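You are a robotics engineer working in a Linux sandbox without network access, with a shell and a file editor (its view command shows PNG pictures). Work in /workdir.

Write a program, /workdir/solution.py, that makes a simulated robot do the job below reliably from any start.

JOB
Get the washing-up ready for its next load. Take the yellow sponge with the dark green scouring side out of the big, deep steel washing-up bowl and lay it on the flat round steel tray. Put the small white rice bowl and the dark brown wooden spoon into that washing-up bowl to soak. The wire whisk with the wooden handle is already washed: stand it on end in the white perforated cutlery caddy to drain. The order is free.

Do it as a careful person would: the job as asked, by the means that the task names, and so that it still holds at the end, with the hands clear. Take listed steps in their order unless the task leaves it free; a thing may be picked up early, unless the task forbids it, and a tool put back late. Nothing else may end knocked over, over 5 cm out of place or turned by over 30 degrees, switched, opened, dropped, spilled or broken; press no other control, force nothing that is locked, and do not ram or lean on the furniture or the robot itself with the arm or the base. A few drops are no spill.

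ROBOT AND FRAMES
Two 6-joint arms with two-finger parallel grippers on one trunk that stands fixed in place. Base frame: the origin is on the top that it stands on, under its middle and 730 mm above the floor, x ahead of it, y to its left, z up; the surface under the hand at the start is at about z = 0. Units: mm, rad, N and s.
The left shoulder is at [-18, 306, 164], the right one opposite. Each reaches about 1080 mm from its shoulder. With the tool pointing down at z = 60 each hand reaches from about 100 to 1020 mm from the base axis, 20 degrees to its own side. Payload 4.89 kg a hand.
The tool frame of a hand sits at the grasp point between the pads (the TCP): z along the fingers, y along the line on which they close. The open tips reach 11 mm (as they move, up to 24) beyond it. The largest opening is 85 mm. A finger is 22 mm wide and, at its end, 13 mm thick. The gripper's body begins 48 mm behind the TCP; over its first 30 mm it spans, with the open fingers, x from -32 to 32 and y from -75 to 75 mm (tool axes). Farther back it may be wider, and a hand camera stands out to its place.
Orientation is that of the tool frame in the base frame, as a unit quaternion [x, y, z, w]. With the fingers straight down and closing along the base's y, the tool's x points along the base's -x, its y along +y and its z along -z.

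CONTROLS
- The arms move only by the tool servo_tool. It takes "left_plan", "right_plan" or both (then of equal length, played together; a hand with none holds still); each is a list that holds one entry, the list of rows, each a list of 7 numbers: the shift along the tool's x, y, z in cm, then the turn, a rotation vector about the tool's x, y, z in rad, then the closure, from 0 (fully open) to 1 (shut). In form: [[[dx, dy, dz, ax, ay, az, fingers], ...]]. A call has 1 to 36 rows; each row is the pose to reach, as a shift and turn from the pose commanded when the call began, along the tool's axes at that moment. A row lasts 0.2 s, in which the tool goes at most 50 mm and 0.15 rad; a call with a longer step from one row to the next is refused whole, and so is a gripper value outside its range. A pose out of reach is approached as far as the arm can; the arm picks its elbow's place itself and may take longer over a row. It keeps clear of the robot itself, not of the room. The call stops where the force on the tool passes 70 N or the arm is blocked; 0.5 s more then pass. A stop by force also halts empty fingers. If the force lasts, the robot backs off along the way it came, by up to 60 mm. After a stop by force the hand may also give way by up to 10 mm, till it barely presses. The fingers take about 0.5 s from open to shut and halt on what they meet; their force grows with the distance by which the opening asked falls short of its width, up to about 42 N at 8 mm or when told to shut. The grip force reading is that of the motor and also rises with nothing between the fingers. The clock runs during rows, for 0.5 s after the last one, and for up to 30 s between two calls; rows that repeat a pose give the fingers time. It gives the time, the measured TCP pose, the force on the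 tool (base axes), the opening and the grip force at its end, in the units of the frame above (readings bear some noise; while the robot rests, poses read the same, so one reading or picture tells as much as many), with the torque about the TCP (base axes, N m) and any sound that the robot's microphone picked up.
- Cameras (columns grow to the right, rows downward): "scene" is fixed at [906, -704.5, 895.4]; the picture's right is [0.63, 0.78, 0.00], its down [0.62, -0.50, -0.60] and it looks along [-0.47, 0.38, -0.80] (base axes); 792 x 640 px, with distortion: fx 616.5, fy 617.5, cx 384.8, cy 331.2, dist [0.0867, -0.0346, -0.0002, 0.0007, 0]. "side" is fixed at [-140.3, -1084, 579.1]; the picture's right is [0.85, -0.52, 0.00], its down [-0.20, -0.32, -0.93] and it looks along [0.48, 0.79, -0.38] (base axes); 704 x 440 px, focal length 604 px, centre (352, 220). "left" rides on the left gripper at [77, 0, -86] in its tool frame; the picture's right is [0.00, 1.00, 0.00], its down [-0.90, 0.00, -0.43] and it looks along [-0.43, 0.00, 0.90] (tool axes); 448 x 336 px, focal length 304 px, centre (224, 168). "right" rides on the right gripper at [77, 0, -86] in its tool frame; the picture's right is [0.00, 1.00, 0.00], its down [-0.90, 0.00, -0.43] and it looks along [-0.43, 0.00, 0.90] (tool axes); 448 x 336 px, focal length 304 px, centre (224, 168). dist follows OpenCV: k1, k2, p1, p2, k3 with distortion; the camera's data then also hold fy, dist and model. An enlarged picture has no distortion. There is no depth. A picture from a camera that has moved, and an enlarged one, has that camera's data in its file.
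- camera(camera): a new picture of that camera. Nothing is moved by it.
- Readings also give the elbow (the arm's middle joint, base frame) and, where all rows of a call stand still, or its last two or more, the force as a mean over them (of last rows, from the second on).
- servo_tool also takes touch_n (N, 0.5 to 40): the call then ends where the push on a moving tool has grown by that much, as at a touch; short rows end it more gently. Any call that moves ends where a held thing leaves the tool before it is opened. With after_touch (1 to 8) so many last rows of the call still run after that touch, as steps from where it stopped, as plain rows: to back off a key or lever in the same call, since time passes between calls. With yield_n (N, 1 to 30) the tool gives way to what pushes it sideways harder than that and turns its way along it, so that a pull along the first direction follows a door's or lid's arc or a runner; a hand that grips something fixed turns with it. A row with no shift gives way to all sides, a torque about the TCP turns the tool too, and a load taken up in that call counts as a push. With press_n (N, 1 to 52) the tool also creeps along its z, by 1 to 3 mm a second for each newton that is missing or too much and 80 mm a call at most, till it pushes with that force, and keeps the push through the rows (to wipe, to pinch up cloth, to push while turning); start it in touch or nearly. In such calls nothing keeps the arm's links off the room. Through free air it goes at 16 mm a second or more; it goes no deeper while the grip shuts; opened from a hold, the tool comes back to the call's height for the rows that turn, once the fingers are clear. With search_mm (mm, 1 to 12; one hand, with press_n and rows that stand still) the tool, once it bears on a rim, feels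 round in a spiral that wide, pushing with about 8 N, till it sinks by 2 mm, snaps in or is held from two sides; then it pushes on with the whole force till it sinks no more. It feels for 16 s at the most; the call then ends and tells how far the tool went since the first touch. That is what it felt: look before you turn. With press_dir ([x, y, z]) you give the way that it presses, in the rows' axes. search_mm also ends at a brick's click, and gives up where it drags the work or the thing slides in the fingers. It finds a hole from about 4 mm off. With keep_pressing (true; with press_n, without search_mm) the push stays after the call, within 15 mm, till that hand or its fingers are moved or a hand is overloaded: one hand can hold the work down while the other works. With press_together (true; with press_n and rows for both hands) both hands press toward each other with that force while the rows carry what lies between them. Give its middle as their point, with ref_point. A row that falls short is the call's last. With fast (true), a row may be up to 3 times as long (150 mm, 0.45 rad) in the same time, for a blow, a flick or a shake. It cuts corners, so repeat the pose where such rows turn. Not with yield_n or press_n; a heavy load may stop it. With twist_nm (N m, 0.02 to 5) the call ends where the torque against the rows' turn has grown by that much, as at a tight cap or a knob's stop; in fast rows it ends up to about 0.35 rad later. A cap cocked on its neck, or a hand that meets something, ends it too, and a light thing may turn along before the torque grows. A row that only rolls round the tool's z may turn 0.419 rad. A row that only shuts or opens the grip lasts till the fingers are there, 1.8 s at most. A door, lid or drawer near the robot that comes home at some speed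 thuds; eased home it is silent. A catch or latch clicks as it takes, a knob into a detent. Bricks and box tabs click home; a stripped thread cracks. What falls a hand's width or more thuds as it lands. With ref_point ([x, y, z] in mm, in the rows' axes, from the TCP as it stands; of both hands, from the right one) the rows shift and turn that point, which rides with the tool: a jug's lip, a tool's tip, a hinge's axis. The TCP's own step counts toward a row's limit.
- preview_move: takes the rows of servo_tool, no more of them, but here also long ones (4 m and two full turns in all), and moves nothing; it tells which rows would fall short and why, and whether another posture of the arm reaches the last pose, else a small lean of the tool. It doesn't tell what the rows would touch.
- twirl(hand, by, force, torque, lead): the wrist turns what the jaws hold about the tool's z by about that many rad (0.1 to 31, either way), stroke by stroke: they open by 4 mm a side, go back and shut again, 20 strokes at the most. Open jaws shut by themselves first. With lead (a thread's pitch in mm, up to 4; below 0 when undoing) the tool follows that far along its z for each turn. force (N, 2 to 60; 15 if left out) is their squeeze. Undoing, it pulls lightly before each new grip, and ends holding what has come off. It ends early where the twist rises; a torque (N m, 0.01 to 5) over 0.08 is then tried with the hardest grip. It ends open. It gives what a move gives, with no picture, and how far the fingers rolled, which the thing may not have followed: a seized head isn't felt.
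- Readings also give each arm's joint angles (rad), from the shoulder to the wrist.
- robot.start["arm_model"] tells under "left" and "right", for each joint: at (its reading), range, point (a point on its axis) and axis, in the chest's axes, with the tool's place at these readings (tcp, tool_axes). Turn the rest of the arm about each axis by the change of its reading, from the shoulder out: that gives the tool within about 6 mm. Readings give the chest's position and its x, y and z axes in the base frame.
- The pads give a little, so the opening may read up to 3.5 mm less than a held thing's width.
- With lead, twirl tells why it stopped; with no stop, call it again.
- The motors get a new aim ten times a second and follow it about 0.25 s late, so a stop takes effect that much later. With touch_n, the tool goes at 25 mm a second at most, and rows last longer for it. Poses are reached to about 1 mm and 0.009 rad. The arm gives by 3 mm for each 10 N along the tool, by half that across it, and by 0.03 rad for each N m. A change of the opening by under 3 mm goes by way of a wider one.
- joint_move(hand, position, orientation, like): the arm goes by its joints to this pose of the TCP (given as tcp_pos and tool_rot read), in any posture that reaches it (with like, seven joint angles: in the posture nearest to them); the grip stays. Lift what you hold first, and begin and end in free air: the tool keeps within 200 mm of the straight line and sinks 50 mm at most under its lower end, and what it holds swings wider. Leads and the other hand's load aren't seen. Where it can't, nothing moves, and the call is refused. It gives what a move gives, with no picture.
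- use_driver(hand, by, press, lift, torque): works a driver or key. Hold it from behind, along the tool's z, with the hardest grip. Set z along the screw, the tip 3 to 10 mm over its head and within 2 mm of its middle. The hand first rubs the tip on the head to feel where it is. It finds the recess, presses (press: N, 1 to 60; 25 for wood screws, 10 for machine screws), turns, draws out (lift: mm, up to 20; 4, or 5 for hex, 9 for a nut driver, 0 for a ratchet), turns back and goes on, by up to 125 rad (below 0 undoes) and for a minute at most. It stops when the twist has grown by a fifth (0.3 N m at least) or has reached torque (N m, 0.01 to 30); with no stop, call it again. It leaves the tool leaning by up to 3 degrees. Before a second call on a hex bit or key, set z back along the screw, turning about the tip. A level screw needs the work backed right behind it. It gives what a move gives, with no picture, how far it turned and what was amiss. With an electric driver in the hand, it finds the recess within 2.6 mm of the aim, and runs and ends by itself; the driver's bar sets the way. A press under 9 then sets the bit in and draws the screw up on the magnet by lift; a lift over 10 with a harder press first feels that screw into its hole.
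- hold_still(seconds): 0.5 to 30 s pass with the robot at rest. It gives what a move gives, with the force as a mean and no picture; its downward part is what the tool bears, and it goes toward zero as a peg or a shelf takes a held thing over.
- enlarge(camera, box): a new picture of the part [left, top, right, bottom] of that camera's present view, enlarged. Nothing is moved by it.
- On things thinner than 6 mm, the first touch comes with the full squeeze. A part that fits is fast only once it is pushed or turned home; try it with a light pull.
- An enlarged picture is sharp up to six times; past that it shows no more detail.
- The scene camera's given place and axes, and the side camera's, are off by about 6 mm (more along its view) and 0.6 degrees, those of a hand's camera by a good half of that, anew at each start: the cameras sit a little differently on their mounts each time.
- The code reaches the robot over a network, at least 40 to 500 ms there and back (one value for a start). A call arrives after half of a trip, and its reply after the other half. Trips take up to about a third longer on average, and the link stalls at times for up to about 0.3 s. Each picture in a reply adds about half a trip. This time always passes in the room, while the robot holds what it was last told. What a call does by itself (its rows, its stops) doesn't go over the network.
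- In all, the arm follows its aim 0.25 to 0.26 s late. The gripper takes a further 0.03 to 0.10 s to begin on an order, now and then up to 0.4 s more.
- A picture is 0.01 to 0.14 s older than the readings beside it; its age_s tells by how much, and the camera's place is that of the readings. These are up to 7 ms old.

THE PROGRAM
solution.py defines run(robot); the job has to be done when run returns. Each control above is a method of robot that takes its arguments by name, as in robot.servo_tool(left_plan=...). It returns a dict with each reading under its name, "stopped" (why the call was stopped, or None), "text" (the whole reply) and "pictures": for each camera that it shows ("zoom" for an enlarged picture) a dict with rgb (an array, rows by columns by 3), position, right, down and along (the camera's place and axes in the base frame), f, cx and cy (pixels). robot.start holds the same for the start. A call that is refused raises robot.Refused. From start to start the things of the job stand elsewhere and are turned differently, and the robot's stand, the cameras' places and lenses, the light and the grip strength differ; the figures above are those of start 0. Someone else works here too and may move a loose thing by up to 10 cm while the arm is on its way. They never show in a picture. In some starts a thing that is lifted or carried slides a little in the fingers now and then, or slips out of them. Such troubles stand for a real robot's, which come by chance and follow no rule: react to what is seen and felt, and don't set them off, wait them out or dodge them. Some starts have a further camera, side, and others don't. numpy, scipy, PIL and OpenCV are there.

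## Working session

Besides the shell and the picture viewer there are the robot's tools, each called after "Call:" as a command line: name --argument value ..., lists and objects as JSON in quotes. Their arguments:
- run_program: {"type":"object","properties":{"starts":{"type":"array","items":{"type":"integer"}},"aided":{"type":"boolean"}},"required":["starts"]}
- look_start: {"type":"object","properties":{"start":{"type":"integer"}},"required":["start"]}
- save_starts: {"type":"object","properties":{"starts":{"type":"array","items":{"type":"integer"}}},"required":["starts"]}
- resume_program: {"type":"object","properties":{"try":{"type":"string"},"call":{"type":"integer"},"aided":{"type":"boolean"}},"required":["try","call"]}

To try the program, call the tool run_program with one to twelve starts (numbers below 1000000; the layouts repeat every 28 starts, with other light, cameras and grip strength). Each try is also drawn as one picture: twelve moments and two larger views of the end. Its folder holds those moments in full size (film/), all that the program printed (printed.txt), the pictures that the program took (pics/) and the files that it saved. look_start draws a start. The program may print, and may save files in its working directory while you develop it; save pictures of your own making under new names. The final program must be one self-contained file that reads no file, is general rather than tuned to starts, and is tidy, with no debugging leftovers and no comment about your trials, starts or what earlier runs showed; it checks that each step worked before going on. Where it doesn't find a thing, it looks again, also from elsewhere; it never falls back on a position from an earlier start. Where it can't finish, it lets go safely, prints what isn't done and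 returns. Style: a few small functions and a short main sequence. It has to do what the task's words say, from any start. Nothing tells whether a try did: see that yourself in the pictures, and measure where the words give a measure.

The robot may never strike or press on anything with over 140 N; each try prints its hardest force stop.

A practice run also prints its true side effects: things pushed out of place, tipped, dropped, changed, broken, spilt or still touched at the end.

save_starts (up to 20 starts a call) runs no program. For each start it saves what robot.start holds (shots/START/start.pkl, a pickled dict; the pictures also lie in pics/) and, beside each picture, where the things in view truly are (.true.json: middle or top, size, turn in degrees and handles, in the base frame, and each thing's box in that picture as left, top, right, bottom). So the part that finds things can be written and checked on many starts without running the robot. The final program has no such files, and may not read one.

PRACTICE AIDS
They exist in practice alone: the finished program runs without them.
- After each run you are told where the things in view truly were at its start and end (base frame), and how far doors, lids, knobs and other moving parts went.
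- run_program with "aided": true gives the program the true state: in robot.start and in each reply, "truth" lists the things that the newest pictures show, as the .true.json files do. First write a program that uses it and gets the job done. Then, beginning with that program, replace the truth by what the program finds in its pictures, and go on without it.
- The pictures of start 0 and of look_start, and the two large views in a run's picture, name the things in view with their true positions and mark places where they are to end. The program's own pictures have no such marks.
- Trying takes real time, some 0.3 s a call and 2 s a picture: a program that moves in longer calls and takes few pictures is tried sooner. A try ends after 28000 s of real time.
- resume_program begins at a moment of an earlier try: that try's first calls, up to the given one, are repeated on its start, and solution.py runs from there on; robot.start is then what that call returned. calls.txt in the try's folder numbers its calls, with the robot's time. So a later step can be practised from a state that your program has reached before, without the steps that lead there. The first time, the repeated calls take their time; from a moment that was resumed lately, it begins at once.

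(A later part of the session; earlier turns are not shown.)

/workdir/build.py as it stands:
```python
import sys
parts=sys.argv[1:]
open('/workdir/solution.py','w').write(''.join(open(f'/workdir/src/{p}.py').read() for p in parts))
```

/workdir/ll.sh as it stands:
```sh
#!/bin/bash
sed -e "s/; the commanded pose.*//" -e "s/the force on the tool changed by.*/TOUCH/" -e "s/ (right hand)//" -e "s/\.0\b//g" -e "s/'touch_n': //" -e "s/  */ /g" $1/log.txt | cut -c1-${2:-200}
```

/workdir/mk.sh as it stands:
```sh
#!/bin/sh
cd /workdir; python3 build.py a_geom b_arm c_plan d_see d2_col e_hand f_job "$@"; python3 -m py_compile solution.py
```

Call:
resume_program --try "050_start1031" --call 97

```text
start 1031: the program ran to its end; ended at 519 s after 84 calls; force stops 0; side effects: none; picture: runs/051_start1031/film.png
truly, at the start (base frame, mm): scouring sponge middle [645.0, -521.0, 41.0]; round steel tray top [585.0, -200.0, 3.0], turned -90.0 degrees; rice bowl middle [102.0, -134.0, 31.0], turned 99.0 degrees; steel washing bowl top [595.0, -527.0, 3.0], turned -90.0 degrees; wooden eating spoon middle [319.0, -176.0, 4.0], turned -89.0 degrees; wire egg whisk middle [386.0, -211.0, 9.0], turned 77.0 degrees; cutlery caddy top [267.0, -485.0, 2.0], turned -99.0 degrees; measuring jug middle [500.0, 120.0, 73.0], turned 60.0 degrees; olive oil bottle middle [595.0, 255.0, 144.0], turned 90.0 degrees; cutlery caddy middle [266.0, -490.0, 54.0], turned -100.0 degrees
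truly, at the end (base frame, mm): scouring sponge middle [596.0, -203.0, 24.0]; round steel tray top [585.0, -200.0, 3.0], turned -90.0 degrees; rice bowl middle [573.0, -487.0, 35.0], turned 20.0 degrees; steel washing bowl top [595.0, -527.0, 3.0], turned -90.0 degrees; wooden eating spoon middle [636.0, -557.0, 8.0], turned 45.0 degrees; wire egg whisk middle [263.0, -497.0, 92.0], turned -40.0 degrees; cutlery caddy top [267.0, -485.0, 2.0], turned -99.0 degrees; cutlery caddy middle [266.0, -490.0, 54.0], turned -100.0 degrees; plastic cup middle [400.0, -750.0, 56.0], turned -90.0 degrees; steel washing bowl middle [595.0, -507.0, 69.0], turned -90.0 degrees
All done.
```

```bash
cd /workdir && export OMP_NUM_THREADS=1 OPENBLAS_NUM_THREADS=1 && ./ll.sh runs/051_start1031 130 | grep "see spoon\|PLAN\|RETRY in advance\|^== \(advance\|drag\|take\|make\)" | head -24; ./mk.sh shim_log shim_prop
```

```text
 see spoon 2.1 [453, -213, 38] yaw -21 slope -20
 see spoon 3.4 [455, -210, 41] yaw -21 slope -21
 see spoon 3 [456, -211, 38] yaw -21 slope -20
== advance sponge
 see spoon 6.9 [456, -211, 41] yaw -21 slope -21
 see spoon 19.2 [456, -212, 41] yaw -21 slope -21
== advance spoon
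 see spoon 7.2 [455, -211, 41] yaw -21 slope -21
 PLAN plan_carry spoon 408 ([22, 0, 135], 28, 'skew', 0, 8, 'tilt', 21, [661, -533, 131]) 1.3s
== take spoon
 see spoon 9.4 [454, -211, 41] yaw -21 slope -21
 see spoon 2.1 [454, -214, 41] yaw -20 slope -21
 see spoon 1 [642, -553, 8] yaw 50 slope 0
== advance bowl
== advance whisk
 PLAN plan_drag whisk 14 ([16, 0, 46], 30, 'skew', 0, 5, 'tilt', 0, [321, -242, 25]) 5.3s
== drag whisk
== advance whisk
 PLAN plan_carry whisk 33 ([15, 0, 108], 24, 'skew', 0, 0, 'tilt', 45, [268, -480, 111]) 0.2s
== take whisk
```

Call:
run_program --starts '[1024,1029,1033,1035,1038,1041,1042,1045]'

```text
start 1024: the program ran to its end; ended at 392 s after 139 calls; force stops 0; side effects: none; picture: runs/052_start1024/film.png
truly, at the start (base frame, mm): scouring sponge middle [645.0, -421.0, 41.0]; round steel tray top [585.0, -100.0, 3.0], turned -90.0 degrees; rice bowl middle [198.0, -47.0, 31.0], turned -40.0 degrees; steel washing bowl top [595.0, -427.0, 3.0], turned -90.0 degrees; wooden eating spoon middle [335.0, -107.0, 4.0], turned -98.0 degrees; wire egg whisk middle [388.0, -146.0, 9.0], turned -90.0 degrees; cutlery caddy top [234.0, -278.0, 2.0], turned 22.0 degrees; round steel tray middle [585.0, -100.0, 20.0], turned -90.0 degrees; cutlery caddy middle [239.0, -276.0, 54.0], turned 21.0 degrees; measuring jug middle [500.0, 220.0, 73.0], turned 60.0 degrees; lid middle [595.0, 355.0, 282.0], turned 90.0 degrees
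truly, at the end (base frame, mm): scouring sponge middle [598.0, -102.0, 24.0]; round steel tray top [585.0, -100.0, 3.0], turned -90.0 degrees; rice bowl middle [588.0, -410.0, 35.0], turned -104.0 degrees; steel washing bowl top [595.0, -427.0, 3.0], turned -90.0 degrees; wooden eating spoon middle [625.0, -374.0, 7.0], turned 157.0 degrees; wire egg whisk middle [388.0, -146.0, 9.0], turned -90.0 degrees; steel washing bowl middle [595.0, -407.0, 69.0], turned -90.0 degrees; spray bottle trigger middle [198.0, 542.0, 225.0], turned to -0.0 degrees (shut 0.0, open 20.0); lid middle [595.0, 355.0, 282.0], turned 90.0 degrees; spray bottle middle [230.0, 560.0, 135.0], turned 30.0 degrees; round steel tray middle [585.0, -100.0, 20.0], turned -90.0 degrees
truly, parts that move: spray bottle trigger turns from 0 (shut) to 20 (open) degrees: -0 at the start, -0 to -0 on the way, -0 at the end
spoon: test drop
spoon: test drop
spoon: test drop
All done.

start 1029: the program ran to its end; ended at 472 s after 166 calls; force stops 0; side effects: none; picture: runs/052_start1029/film.png
truly, at the start (base frame, mm): scouring sponge middle [645.0, -421.0, 41.0]; round steel tray top [557.0, -66.0, 3.0], turned -91.0 degrees; rice bowl middle [173.0, -192.0, 31.0], turned -132.0 degrees; steel washing bowl top [595.0, -427.0, 3.0], turned -90.0 degrees; wooden eating spoon middle [333.0, -225.0, 4.0], turned -94.0 degrees; wire egg whisk middle [184.0, -52.0, 9.0], turned 178.0 degrees; cutlery caddy top [291.0, -496.0, 2.0], turned 141.0 degrees; round steel tray middle [557.0, -66.0, 20.0], turned -91.0 degrees; plastic cup middle [400.0, -650.0, 56.0], turned -90.0 degrees; cutlery caddy middle [287.0, -493.0, 54.0], turned 140.0 degrees; steel washing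 bowl middle [595.0, -407.0, 69.0], turned -90.0 degrees; measuring jug middle [500.0, 220.0, 73.0], turned 60.0 degrees
truly, at the end (base frame, mm): scouring sponge middle [569.0, -62.0, 24.0]; round steel tray top [557.0, -66.0, 3.0], turned -91.0 degrees; rice bowl middle [570.0, -409.0, 35.0], turned -171.0 degrees; steel washing bowl top [595.0, -427.0, 3.0], turned -90.0 degrees; wooden eating spoon middle [656.0, -392.0, 8.0], turned -75.0 degrees; wire egg whisk middle [184.0, -52.0, 9.0], turned 178.0 degrees; cutlery caddy top [291.0, -496.0, 2.0], turned 141.0 degrees; steel washing bowl middle [595.0, -407.0, 69.0], turned -90.0 degrees; lid middle [595.0, 355.0, 282.0], turned 90.0 degrees; spray bottle middle [230.0, 560.0, 135.0], turned 30.0 degrees; plastic cup middle [400.0, -650.0, 56.0], turned -90.0 degrees
spoon: test drop
spoon: the fingers missed the spoon
spoon: test drop
spoon: test drop
All done.

start 1033: the program ran to its end; ended at 471 s after 155 calls; force stops 0; side effects: none; picture: runs/052_start1033/film.png
truly, at the start (base frame, mm): scouring sponge middle [645.0, -421.0, 41.0]; round steel tray top [588.0, -51.0, 3.0], turned -89.0 degrees; rice bowl middle [33.0, -213.0, 31.0], turned -47.0 degrees; steel washing bowl top [595.0, -427.0, 3.0], turned -90.0 degrees; wooden eating spoon middle [305.0, -179.0, 4.0], turned -94.0 degrees; wire egg whisk middle [243.0, -140.0, 9.0], turned 90.0 degrees; cutlery caddy top [217.0, -400.0, 2.0], turned -23.0 degrees; cutlery caddy middle [222.0, -402.0, 54.0], turned -24.0 degrees; round steel tray middle [588.0, -51.0, 20.0], turned -89.0 degrees; measuring jug middle [500.0, 220.0, 73.0], turned 60.0 degrees; plastic cup middle [400.0, -650.0, 56.0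], turned -90.0 degrees; steel washing bowl middle [595.0, -407.0, 69.0], turned -90.0 degrees
truly, at the end (base frame, mm): scouring sponge middle [607.0, -52.0, 24.0]; round steel tray top [588.0, -51.0, 3.0], turned -89.0 degrees; rice bowl middle [558.0, -398.0, 35.0], turned -71.0 degrees; steel washing bowl top [575.0, -413.0, 3.0], turned -89.0 degrees; wooden eating spoon middle [506.0, -326.0, 42.0], turned 51.0 degrees; wire egg whisk middle [243.0, -140.0, 9.0], turned 90.0 degrees; cutlery caddy top [217.0, -400.0, 2.0], turned -23.0 degrees; steel washing bowl middle [574.0, -393.0, 69.0], turned -89.0 degrees; spray bottle trigger middle [198.0, 542.0, 225.0], turned to -0.0 degrees (shut 0.0, open 20.0); lid middle [595.0, 355.0, 282.0], turned 90.0 degrees; spray bottle middle [230.0, 560.0, 135.0], turned 30.0 degrees; cutlery caddy middle [222.0, -402.0, 54.0], turned -24.0 degrees; plastic cup middle [400.0, -650.0, 56.0], turned -90.0 degrees; round steel tray middle [588.0, -51.0, 20.0], turned -89.0 degrees
truly, parts that move: spray bottle trigger turns from 0 (shut) to 20 (open) degrees: -0 at the start, -0 to -0 on the way, -0 at the end
spoon: stopped in row 18 (right hand): the held thing left the tool; the commanded pose is now the measured one
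spoon: stopped in row 9 (right hand): the force on the tool changed by as much as was asked; the commanded pose now lies on the row's line, as far along as the tool got
spoon: test drop
spoon: stopped in row 16 (right hand): the held thing left the tool; the commanded pose is now the measured one
All done.

start 1035: the program ran to its end; ended at 368 s after 137 calls; force stops 0; side effects: none; picture: runs/052_start1035/film.png
truly, at the start (base frame, mm): scouring sponge middle [645.0, -471.0, 41.0]; round steel tray top [585.0, -150.0, 3.0], turned -90.0 degrees; rice bowl middle [66.0, -169.0, 31.0], turned 118.0 degrees; steel washing bowl top [595.0, -477.0, 3.0], turned -90.0 degrees; wooden eating spoon middle [247.0, -180.0, 4.0], turned -93.0 degrees; wire egg whisk middle [326.0, -262.0, 9.0], turned -80.0 degrees; cutlery caddy top [233.0, -388.0, 2.0], turned 104.0 degrees; steel washing bowl middle [595.0, -457.0, 69.0], turned -90.0 degrees; plastic cup middle [400.0, -700.0, 56.0], turned -90.0 degrees; cutlery caddy middle [232.0, -383.0, 54.0], turned 103.0 degrees; measuring jug middle [500.0, 170.0, 73.0], turned 60.0 degrees; round steel tray middle [585.0, -150.0, 20.0], turned -90.0 degrees; lid middle [595.0, 305.0, 282.0], turned 90.0 degrees
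truly, at the end (base frame, mm): scouring sponge middle [598.0, -147.0, 24.0]; round steel tray top [585.0, -150.0, 3.0], turned -90.0 degrees; rice bowl middle [576.0, -444.0, 35.0], turned 49.0 degrees; steel washing bowl top [595.0, -477.0, 3.0], turned -90.0 degrees; wooden eating spoon middle [651.0, -489.0, 8.0], turned 58.0 degrees; wire egg whisk middle [326.0, -262.0, 9.0], turned -80.0 degrees; cutlery caddy top [233.0, -388.0, 2.0], turned 104.0 degrees; steel washing bowl middle [595.0, -457.0, 69.0], turned -90.0 degrees; spray bottle trigger middle [198.0, 492.0, 225.0], turned to -0.0 degrees (shut 0.0, open 20.0); spray bottle middle [230.0, 510.0, 135.0], turned 30.0 degrees; lid middle [595.0, 305.0, 282.0], turned 90.0 degrees; plastic cup middle [400.0, -700.0, 56.0], turned -90.0 degrees; round steel tray middle [585.0, -150.0, 20.0], turned -90.0 degrees
truly, parts that move: spray bottle trigger turns from 0 (shut) to 20 (open) degrees: -0 at the start, -0 to -0 on the way, -0 at the end
spoon: test drop
spoon: test drop
spoon: test drop
All done.

start 1038: the program ran to its end; ended at 494 s after 186 calls; force stops 0; side effects: none; picture: runs/052_start1038/film.png
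truly, at the start (base frame, mm): scouring sponge middle [645.0, -421.0, 41.0]; round steel tray top [585.0, -100.0, 3.0], turned -90.0 degrees; rice bowl middle [100.0, -242.0, 31.0], turned -72.0 degrees; steel washing bowl top [595.0, -427.0, 3.0], turned -90.0 degrees; wooden eating spoon middle [300.0, -130.0, 4.0], turned -90.0 degrees; wire egg whisk middle [366.0, -67.0, 9.0], turned 95.0 degrees; cutlery caddy top [365.0, -339.0, 2.0], turned 77.0 degrees; round steel tray middle [585.0, -100.0, 20.0], turned -90.0 degrees; measuring jug middle [500.0, 220.0, 73.0], turned 60.0 degrees; plastic cup middle [400.0, -650.0, 56.0], turned -90.0 degrees; lid middle [595.0, 355.0, 282.0], turned 90.0 degrees; cutlery caddy middle [366.0, -334.0, 54.0], turned 76.0 degrees; steel washing bowl middle [595.0, -407.0, 69.0], turned -90.0 degrees
truly, at the end (base frame, mm): scouring sponge middle [599.0, -101.0, 24.0]; round steel tray top [585.0, -100.0, 3.0], turned -90.0 degrees; rice bowl middle [581.0, -411.0, 35.0], turned -97.0 degrees; steel washing bowl top [595.0, -427.0, 3.0], turned -90.0 degrees; wooden eating spoon middle [628.0, -386.0, 7.0], turned -38.0 degrees; wire egg whisk middle [367.0, -65.0, 9.0], turned 97.0 degrees; cutlery caddy top [365.0, -339.0, 2.0], turned 77.0 degrees; steel washing bowl middle [595.0, -407.0, 69.0], turned -90.0 degrees; lid middle [595.0, 355.0, 282.0], turned 90.0 degrees; spray bottle middle [230.0, 560.0, 135.0], turned 30.0 degrees; round steel tray middle [585.0, -100.0, 20.0], turned -90.0 degrees; cutlery caddy middle [366.0, -334.0, 54.0], turned 76.0 degrees
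spoon: stopped in row 8 (right hand): the held thing left the tool; the commanded pose is now the measured one
spoon: the fingers missed the spoon
spoon: stopped in row 11 (right hand): the held thing left the tool; the commanded pose is now the measured one
spoon: stopped in row 11 (right hand): the held thing left the tool; the commanded pose is now the measured one
spoon: test drop
All done.

start 1041: the program ran to its end; ended at 357 s after 137 calls; force stops 0; side effects: none; picture: runs/052_start1041/film.png
truly, at the start (base frame, mm): scouring sponge middle [645.0, -421.0, 41.0]; round steel tray top [585.0, -100.0, 3.0], turned -90.0 degrees; rice bowl middle [40.0, -192.0, 31.0], turned 89.0 degrees; steel washing bowl top [595.0, -427.0, 3.0], turned -90.0 degrees; wooden eating spoon middle [244.0, -141.0, 4.0], turned 112.0 degrees; wire egg whisk middle [404.0, -67.0, 9.0], turned 88.0 degrees; cutlery caddy top [291.0, -355.0, 2.0], turned -179.0 degrees; plastic cup middle [400.0, -650.0, 56.0], turned -90.0 degrees; chopping board middle [515.0, -893.0, 160.0], turned 0.0 degrees; steel washing bowl middle [595.0, -407.0, 69.0], turned -90.0 degrees; chopping board middle [525.0, -893.0, 160.0], turned 0.0 degrees; round steel tray middle [585.0, -100.0, 20.0], turned -90.0 degrees; measuring jug middle [500.0, 220.0, 73.0], turned 60.0 degrees; board stand middle [538.0, -888.0, 39.0], turned -90.0 degrees
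truly, at the end (base frame, mm): scouring sponge middle [597.0, -101.0, 24.0]; round steel tray top [585.0, -100.0, 3.0], turned -90.0 degrees; rice bowl middle [599.0, -377.0, 35.0], turned 25.0 degrees; steel washing bowl top [595.0, -427.0, 3.0], turned -90.0 degrees; wooden eating spoon middle [572.0, -463.0, 7.0], turned -15.0 degrees; wire egg whisk middle [405.0, -66.0, 9.0], turned 88.0 degrees; cutlery caddy top [291.0, -355.0, 2.0], turned -179.0 degrees; steel washing bowl middle [595.0, -407.0, 69.0], turned -90.0 degrees; plastic cup middle [400.0, -650.0, 56.0], turned -90.0 degrees; cutlery caddy middle [286.0, -355.0, 54.0], turned 180.0 degrees
spoon: test drop
spoon: test drop
spoon: test drop
All done.

start 1042: the program ran to its end; ended at 387 s after 149 calls; force stops 0; side effects: none; picture: runs/052_start1042/film.png
truly, at the start (base frame, mm): scouring sponge middle [645.0, -521.0, 41.0]; round steel tray top [585.0, -200.0, 3.0], turned -90.0 degrees; rice bowl middle [132.0, -210.0, 31.0], turned 57.0 degrees; steel washing bowl top [595.0, -527.0, 3.0], turned -90.0 degrees; wooden eating spoon middle [300.0, -230.0, 4.0], turned -90.0 degrees; wire egg whisk middle [388.0, -246.0, 9.0], turned -90.0 degrees; cutlery caddy top [248.0, -518.0, 2.0], turned -9.0 degrees; measuring jug middle [500.0, 120.0, 73.0], turned 60.0 degrees; cutlery caddy middle [253.0, -519.0, 54.0], turned -10.0 degrees; plastic cup middle [400.0, -750.0, 56.0], turned -90.0 degrees; lid middle [595.0, 255.0, 282.0], turned 90.0 degrees; steel washing bowl middle [595.0, -507.0, 69.0], turned -90.0 degrees; tea towel middle [248.0, 120.0, 3.0]; round steel tray middle [585.0, -200.0, 20.0], turned -90.0 degrees
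truly, at the end (base frame, mm): scouring sponge middle [600.0, -203.0, 24.0]; round steel tray top [585.0, -200.0, 3.0], turned -90.0 degrees; rice bowl middle [594.0, -483.0, 35.0], turned 7.0 degrees; steel washing bowl top [595.0, -527.0, 3.0], turned -90.0 degrees; wooden eating spoon middle [592.0, -569.0, 8.0], turned 178.0 degrees; wire egg whisk middle [390.0, -237.0, 9.0], turned -86.0 degrees; cutlery caddy top [248.0, -518.0, 2.0], turned -9.0 degrees; steel washing bowl middle [595.0, -507.0, 69.0], turned -90.0 degrees; plastic cup middle [400.0, -750.0, 56.0], turned -90.0 degrees; spray bottle middle [230.0, 460.0, 135.0], turned 30.0 degrees; cutlery caddy middle [253.0, -519.0, 54.0], turned -10.0 degrees; lid middle [595.0, 255.0, 282.0], turned 90.0 degrees
spoon: stopped in row 11 (right hand): the held thing left the tool; the commanded pose is now the measured one
spoon: test drop
spoon: test drop
spoon: the spoon has moved
All done.

start 1045: the program ran to its end; ended at 515 s after 198 calls; force stops 0; side effects: none; picture: runs/052_start1045/film.png
truly, at the start (base frame, mm): scouring sponge middle [645.0, -421.0, 41.0]; round steel tray top [585.0, -100.0, 3.0], turned -90.0 degrees; rice bowl middle [144.0, -167.0, 31.0], turned -39.0 degrees; steel washing bowl top [595.0, -427.0, 3.0], turned -90.0 degrees; wooden eating spoon middle [300.0, -130.0, 4.0], turned -90.0 degrees; wire egg whisk middle [289.0, 24.0, 9.0], turned 179.0 degrees; cutlery caddy top [288.0, -349.0, 2.0], turned 105.0 degrees; plastic cup middle [400.0, -650.0, 56.0], turned -90.0 degrees; chopping board middle [516.0, -893.0, 160.0], turned 0.0 degrees; chopping board middle [525.0, -893.0, 160.0], turned 0.0 degrees; steel washing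 bowl middle [595.0, -407.0, 69.0], turned -90.0 degrees; measuring jug middle [500.0, 220.0, 73.0], turned 60.0 degrees
truly, at the end (base frame, mm): scouring sponge middle [599.0, -105.0, 24.0]; round steel tray top [585.0, -100.0, 3.0], turned -90.0 degrees; rice bowl middle [585.0, -420.0, 35.0], turned -1.0 degrees; steel washing bowl top [595.0, -427.0, 3.0], turned -90.0 degrees; wooden eating spoon middle [621.0, -351.0, 7.0], turned -26.0 degrees; wire egg whisk middle [289.0, 24.0, 9.0], turned 179.0 degrees; cutlery caddy top [294.0, -354.0, 2.0], turned 108.0 degrees; steel washing bowl middle [595.0, -407.0, 69.0], turned -90.0 degrees; round steel tray middle [585.0, -100.0, 20.0], turned -90.0 degrees; cutlery caddy middle [292.0, -349.0, 54.0], turned 107.0 degrees
bowl: the bowl has moved
bowl: the arm did not arrive
bowl: the arm did not arrive
spoon: test drop
spoon: test drop
spoon: test drop
spoon: the spoon has moved
All done.
```

```bash
cd /workdir && ls && ./ll.sh runs/052_start1033 200 | head -150
```

```text
__pycache__
binds.py
bplan.py
build.py
cad.py
colshow.py
colsum.py
coltest.py
data.py
dev.py
drawhard.py
dropeval.py
dropgen.py
drops.pkl
dropshow.py
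ed.py
fptest.py
hard.pkl
hard2.pkl
hard2.py
hard3.pkl
hard3.py
hard4.py
hardcases.py
lastsee.py
lk.py
ll.sh
longs.py
mk.sh
mont.py
movetest.py
neartest.py
off.py
old
pics
pl.sh
plantest.py
pt.py
raisedtest.py
rimstat.py
rimstat2.py
rimtest.py
runs
seesum.py
seetest.py
shots
sm.sh
solution.py
src
start0
summ.py
summ2.py
t1.py
t10.py
t2.py
t3.py
t4.py
t5.py
t6.py
t7.py
t8.py
t9.py
wh.sh
why.sh
why2.py
wplan.py
wplan2.py
 4.6 17 [328.6, 558.3, 482.3] F [-0.5, 0.4, 0.5] gap 85.3 0 
 8.8 18 [600, -417.5, 489.9] F [-0.1, 0, 0] gap 85.2 0.1 
 PIC 1 [ 602. -450. 601.] mount [1 0 0]
 12.2 10 [462.8, -595.7, 448.1] F [-0.2, -1.1, -0.9] gap 85.2 0 
 PIC 2 [ 444. -621. 559.] mount [1 0 0]
 15.9 12 [291.5, -346.9, 429.6] F [-0.7, 0.9, -0.7] gap 85.2 0 
 PIC 3 [ 293. -379. 540.] mount [1 0 0]
 20 13 [58.1, -153.3, 387.1] F [-0.2, -1.1, -0.2] gap 85.2 0 
 PIC 4 [ 88. -170. 498.] mount [1 0 0]
 23.8 11 [310.5, -80.1, 411.4] F [0.1, 0.6, 1] gap 85.2 0.1 
 PIC 5 [ 323. -110. 522.] mount [1 0 0]
 27.6 10 [439, 115.5, 468] F [-0.2, 0.4, 0.1] gap 85.2 0.1 
 PIC 6 [468. 99. 579.] mount [1 0 0]
 31.1 11 [608.3, -100, 449.5] F [-0.1, -0.2, 0.1] gap 85.2 0.1 
 PIC 7 [ 621. -131. 560.] mount [1 0 0]
 see basin 2.2 [602, -408, 0] yaw 0
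 see tray 1.4 [592, -50, 0] yaw 0
 see tray 1.8 [592, -46, 0] yaw 0
 see tray 2.2 [594, -52, 0] yaw 0
 see caddy 1 [222, -406, 0] yaw 66
 see caddy 1.7 [224, -402, 0] yaw 66
 see bowl 1.7 [40, -212, 0] yaw 0
 see bowl 1.2 [42, -214, 0] yaw 0
 see jug 1.6 [496, 210, 0] yaw 0
 see cup 1.6 [393, -667, 0] yaw 90
 see cup 1.6 [400, -656, 0] yaw 95
 see sponge 4.6 [651, -421, 41] yaw 1
 see spoon 13.1 [310, -175, 3] yaw -94 slope -0
 see spoon 8.1 [309, -171, 3] yaw -94 slope 0
 see spoon 8.3 [311, -175, 3] yaw -94 slope -0
 see spoon 12.1 [313, -172, 3] yaw -94 slope -0
 see whisk 34.6 [245, -180, 8] yaw 90
 see whisk 39.5 [248, -184, 9] yaw 90
== advance sponge False
== locate tray
 40.3 8 [582.2, -23, 298.6] F [0, -0.3, 0.5] gap 85.2 0.1 
 PIC 8 [595. -53. 409.] mount [1 0 0]
 see tray 2.7 [594, -52, 0] yaw 0
 see spoon 10.4 [315, -176, 3] yaw -94 slope -0
== locate sponge
 45 14 [665, -387.8, 252.3] F [0.7, -0.1, -0.2] gap 85.2 0.1 
 PIC 9 [ 656. -418. 363.] mount [1 0 0]
 see sponge 2.8 [649, -423, 41] yaw 1
 PLAN plan_carry sponge 14 ([0, 0, 39], 60, 'skew', 0, 0, 'tilt', 0, [582, -55, 63]) 0.3s
== take sponge
 51.7 22 [655.1, -404.1, 214.8] F [0.2, -0.5, 0.8] gap 60.1 0.1 
 56.7 22 [648.1, -415.2, 193.4] F [0.5, -0.3, -0.4] gap 60.1 0 
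 59.8 12 {4} [648.3, -415.9, 133.6] F [0.7, -0.3, 0.8] gap 60.1 0 
== confirm sponge
 PIC 10 [ 726. -415. 220.] mount [1 0 0]
 see sponge 1.4 [647, -421, 41] yaw 0
 62.6 9 {4} [647.1, -413.5, 89.5] F [0.5, -0.3, -0.7] gap 60.1 0.1 
 64.8 8 {3} [647.8, -413.7, 80.4] F [-0.3, 0.3, -0.1] gap 60.1 0.2 
 66.9 3 [647.9, -413.7, 80.5] F [-0.2, -0.9, 1.2] gap 14 9.3 
 69.5 10 [646.6, -414.6, 245.3] F [-0.6, 0.1, 0.9] gap 14 8.4 
== put
 74.5 22 [582.2, -54.7, 224.7] F [0.8, 0.7, -0.5] gap 14 8.8 
 80.3 26 {4} [580.9, -53.9, 98.4] F [1, 0.4, 0.1] gap 14 8.6 
 81.9 5 {4} [583, -55.5, 76.8] F [-0.6, -0.6, 0] gap 14 8.6 
 86.3 19 {2} [582.4, -55, 49.4] F [-0.3, 0.1, 0.9] gap 14 8.4 
 87.9 3 [583, -54.7, 49.5] F [1.2, 0, 1.8] gap 75.4 0 
 89.7 6 [568.4, -59.3, 45.5] F [-1, -0.4, -0.1] gap 75.6 0.1 
 92.1 9 [568.2, -58.9, 199.7] F [0, 0, -0.1] gap 75.6 0.1 
== locate sponge
 95 10 [606.4, -76.5, 239.1] F [-1.1, 0.3, 0.1] gap 85 0 
 PIC 11 [620. -46. 350.] mount [1 0 0]
 see tray 1.9 [590, -52, 0] yaw 0
 see sponge 6.9 [607, -50, 24] yaw 104
== advance bowl False
== locate basin
 99.6 14 [575.3, -426.7, 337.5] F [0.1, 1, -0.1] gap 85 0 
 PIC 12 [ 605. -411. 449.] mount [1 0 0]
 see basin 2.9 [596, -404, 0] yaw 0
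== locate bowl
 107.6 32 [67.9, -193.8, 249] F [-0.9, 0.7, 0.1] gap 85 0.1 
 PIC 13 [ 41. -210. 360.] mount [1 0 0]
 see bowl 3.4 [38, -216, 0] yaw 0
 see whisk 6.9 [243, -185, 9] yaw 91
 PLAN plan_carry bowl 38 ([16, 61, 59], 36, 'skew', 0, 0, 'tilt', 10, [620, -371, 62]) 1.6s
== take bowl
 114 12 [53.9, -154.9, 198] F [-0.2, -0.5, -1.5] gap 36.2 0.1 
 118.2 17 {4} [54.7, -155.4, 113] F [-0.1, 0.6, 0.2] gap 36.2 0 
== confirm bowl
 PIC 14 [ -14. -121. 198.] mount [1 0 0]
 see bowl 2.2 [36, -218, 0] yaw 0
 121.1 10 {4} [52.2, -157.2, 67.4] F [-0.2, 0, 0.2] gap 36.2 0 
 123.3 8 {3} [52.4, -156.9, 60.1] F [0.4, 1.1, 0.6] gap 36.2 0.1 
 124.9 3 [52.7, -156.7, 61.4] F [-0.7, -2.3, 4.9] gap 6.9 26 
 127.5 10 [50.6, -158.4, 223.5] F [0.4, -0.1, -1.9] gap 3.8 22.1 
== put
 132.5 22 [622.3, -373.3, 227.8] F [0.2, -0.4, -1.9] gap 3.8 22.4 
 138.5 27 {4} [617.6, -370.8, 96.7] F [0.3, 1.5, -0.8] gap 3.8 22.3 
 140 5 {4} [618.9, -370.9, 86.7] F [0.3, 0.2, -0.7] gap 3.3 22 stopped in row 4: TOUCH
 141.4 3 [619, -371, 86.7] F [-0.1, 0, 0.2] gap 36 0 
 142.4 2 [618.9, -371, 86.7] F [0.4, 0.1, -0.3] gap 36 0 
 144.4 7 [620.1, -370, 196.2] F [0.4, 0.4, 0.1] gap 36 0.1 
== locate bowl
 147.4 10 [584.2, -444.8, 279.1] F [-0.6, -0.8, -0.3] gap 85 0.1 
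 PIC 15 [ 575. -414. 390.] mount [1 0 0]
 see basin 1.2 [596, -410, 0] yaw 0
 see bowl 2.1 [578, -412, 0] yaw 0
== advance spoon False
== locate basin
 150.1 5 [606.9, -441.1, 338.5] F [0.4, 0, 0] gap 85 0.1 
 PIC 16 [ 598. -411. 449.] mount [1 0 0]
 see basin 2.6 [596, -408, 0] yaw 0
 see spoon 4.1 [311, -179, 3] yaw -99 slope 0
== locate spoon
 154.5 14 [337.2, -197.5, 212.6] F [0.3, -0.3, -0.7] gap 85 0.1 
 PIC 17 [ 312. -182. 324.] mount [0 0 1]
 see spoon 11.9 [306, -177, 3] yaw -94 slope 0
 see whisk 54.1 [243, -187, 8] yaw 90
 PLAN plan_carry spoon 382 ([22, 0, 115], 28, 'skew', 0, 0, 'tilt', 0, [659, -402, 127]) 1.2s
== take spoon
 162.6 22 [306, -195.1, 192.2] F [0.2, 1, 0.2] gap 27.9 0.2 
 167.8 23 {4} [305.5, -196.7, 79.8] F [0.1, 0.4, 0.5] gap 27.9 0 
== confirm spoon
 PIC 18 [ 301. -273. 166.] mount [0 0 1]
 see spoon 6.7 [308, -176, 3] yaw -94 slope 0
 170.8 10 {4} [306.6, -193.3, 34.4] F [0.9, -0.9, -0.4] gap 27.9 0.1 
 173.5 20 {3} [307.1, -193, 23.7] F [0, 0.2, 0.6] gap 27.9 0.1 stopped in row 11: TOUCH
 174.5 2 [307.3, -193.1, 24.9] F [-0.9, 0.1, -0.1] gap 27.9 0.1 
 175.9 3 [307.2, -193.1, 24.8] F [0.1, 0.1, 0.1] gap 10 25.8 
== confirm spoon
 PIC 19 [ 303. -270. 111.] mount [0 0 1]
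 see spoon 5.5 [310, -176, 3] yaw -94 slope 0
 179.3 11 [306.1, -193, 203.9] F [0.5, 0, -1] gap 10 25.9 
 183.9 20 [382.5, -141.8, 227.2] F [-0.8, 0.2, -0.3] gap 10 25.5 
 188.1 19 [449.8, -84, 225.7] F [-0.7, 0.4, 0.1] gap 0 20.1 stopped in row 18: the held thing left the tool
!! RETRY in advance stopped in row 18: the held thing left the tool
== recover
 189.3 3 [449.8, -84, 225.7] F [0, 0.2, -0.7] gap 0 19.9 
 190.7 3 [449.8, -84, 225.6] F [-0.1, -0.2, -1] gap 28.2 0.1 
 191.9 3 [448.4, -83.8, 245.6] F [0, -0.1, -0.5] gap 28.2 0.1 
== advance spoon False
== locate basin
 195.8 14 [565.7, -413.2, 337.7] F [1.1, 0.8, 0] gap 85.3 0 
 PIC 20 [ 599. -408. 449.] mount [1 0 0]
 see basin 2.6 [598, -404, 0] yaw 0
== locate spoon
 203.3 29 [393.1, -57.5, 208.8] F [-0.5, 0, 0.4] gap 85.3 0 
 PIC 21 [320. -45. 296.] mount [1 0 0]
 see tray 1 [584, -52, 0] yaw 0
 see spoon 1.3 [501, -125, 3] yaw 31 slope -0
 PLAN plan_drag spoon 147 ([22, 0, 136], 20, 'skew', 0, 13, 'tilt', 0, [517, -41, 25]) 23.0s
 PLAN plan_carry spoon 449 ([22, 0, 135], 28, 'skew', 0, 2, 'tilt', 0, [667, -399, 131]) 1.3s
== take spoon
 231.9 10 [534.8, -104.8, 192.7] F [-1.1, 0.5, 0.7] gap 27.8 0 
 237.1 23 {4} [533.9, -104.7, 78.9] F [-0.3, 0.2, -0.1] gap 27.8 0 
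== confirm spoon
```

```bash
cd /workdir && cat mk.sh && wc -l src/*.py
```

```text
#!/bin/sh
cd /workdir; python3 build.py a_geom b_arm c_plan d_see d2_col e_hand f_job "$@"; python3 -m py_compile solution.py
  139 src/a_geom.py
  179 src/b_arm.py
  240 src/c_plan.py
  202 src/d2_col.py
  119 src/d_see.py
   54 src/e_hand.py
   17 src/exp.py
   37 src/exp_prev.py
  274 src/f_job.py
   11 src/shim_drop.py
   11 src/shim_drop2.py
   28 src/shim_flat.py
   38 src/shim_log.py
   11 src/shim_nudge.py
   16 src/shim_pan.py
   50 src/shim_phys.py
   35 src/shim_press.py
   24 src/shim_prop.py
   17 src/shim_skew.py
   12 src/shim_swing.py
   53 src/shim_truth.py
   22 src/shim_watch.py
    3 src/shim_whisk.py
 1592 total
```

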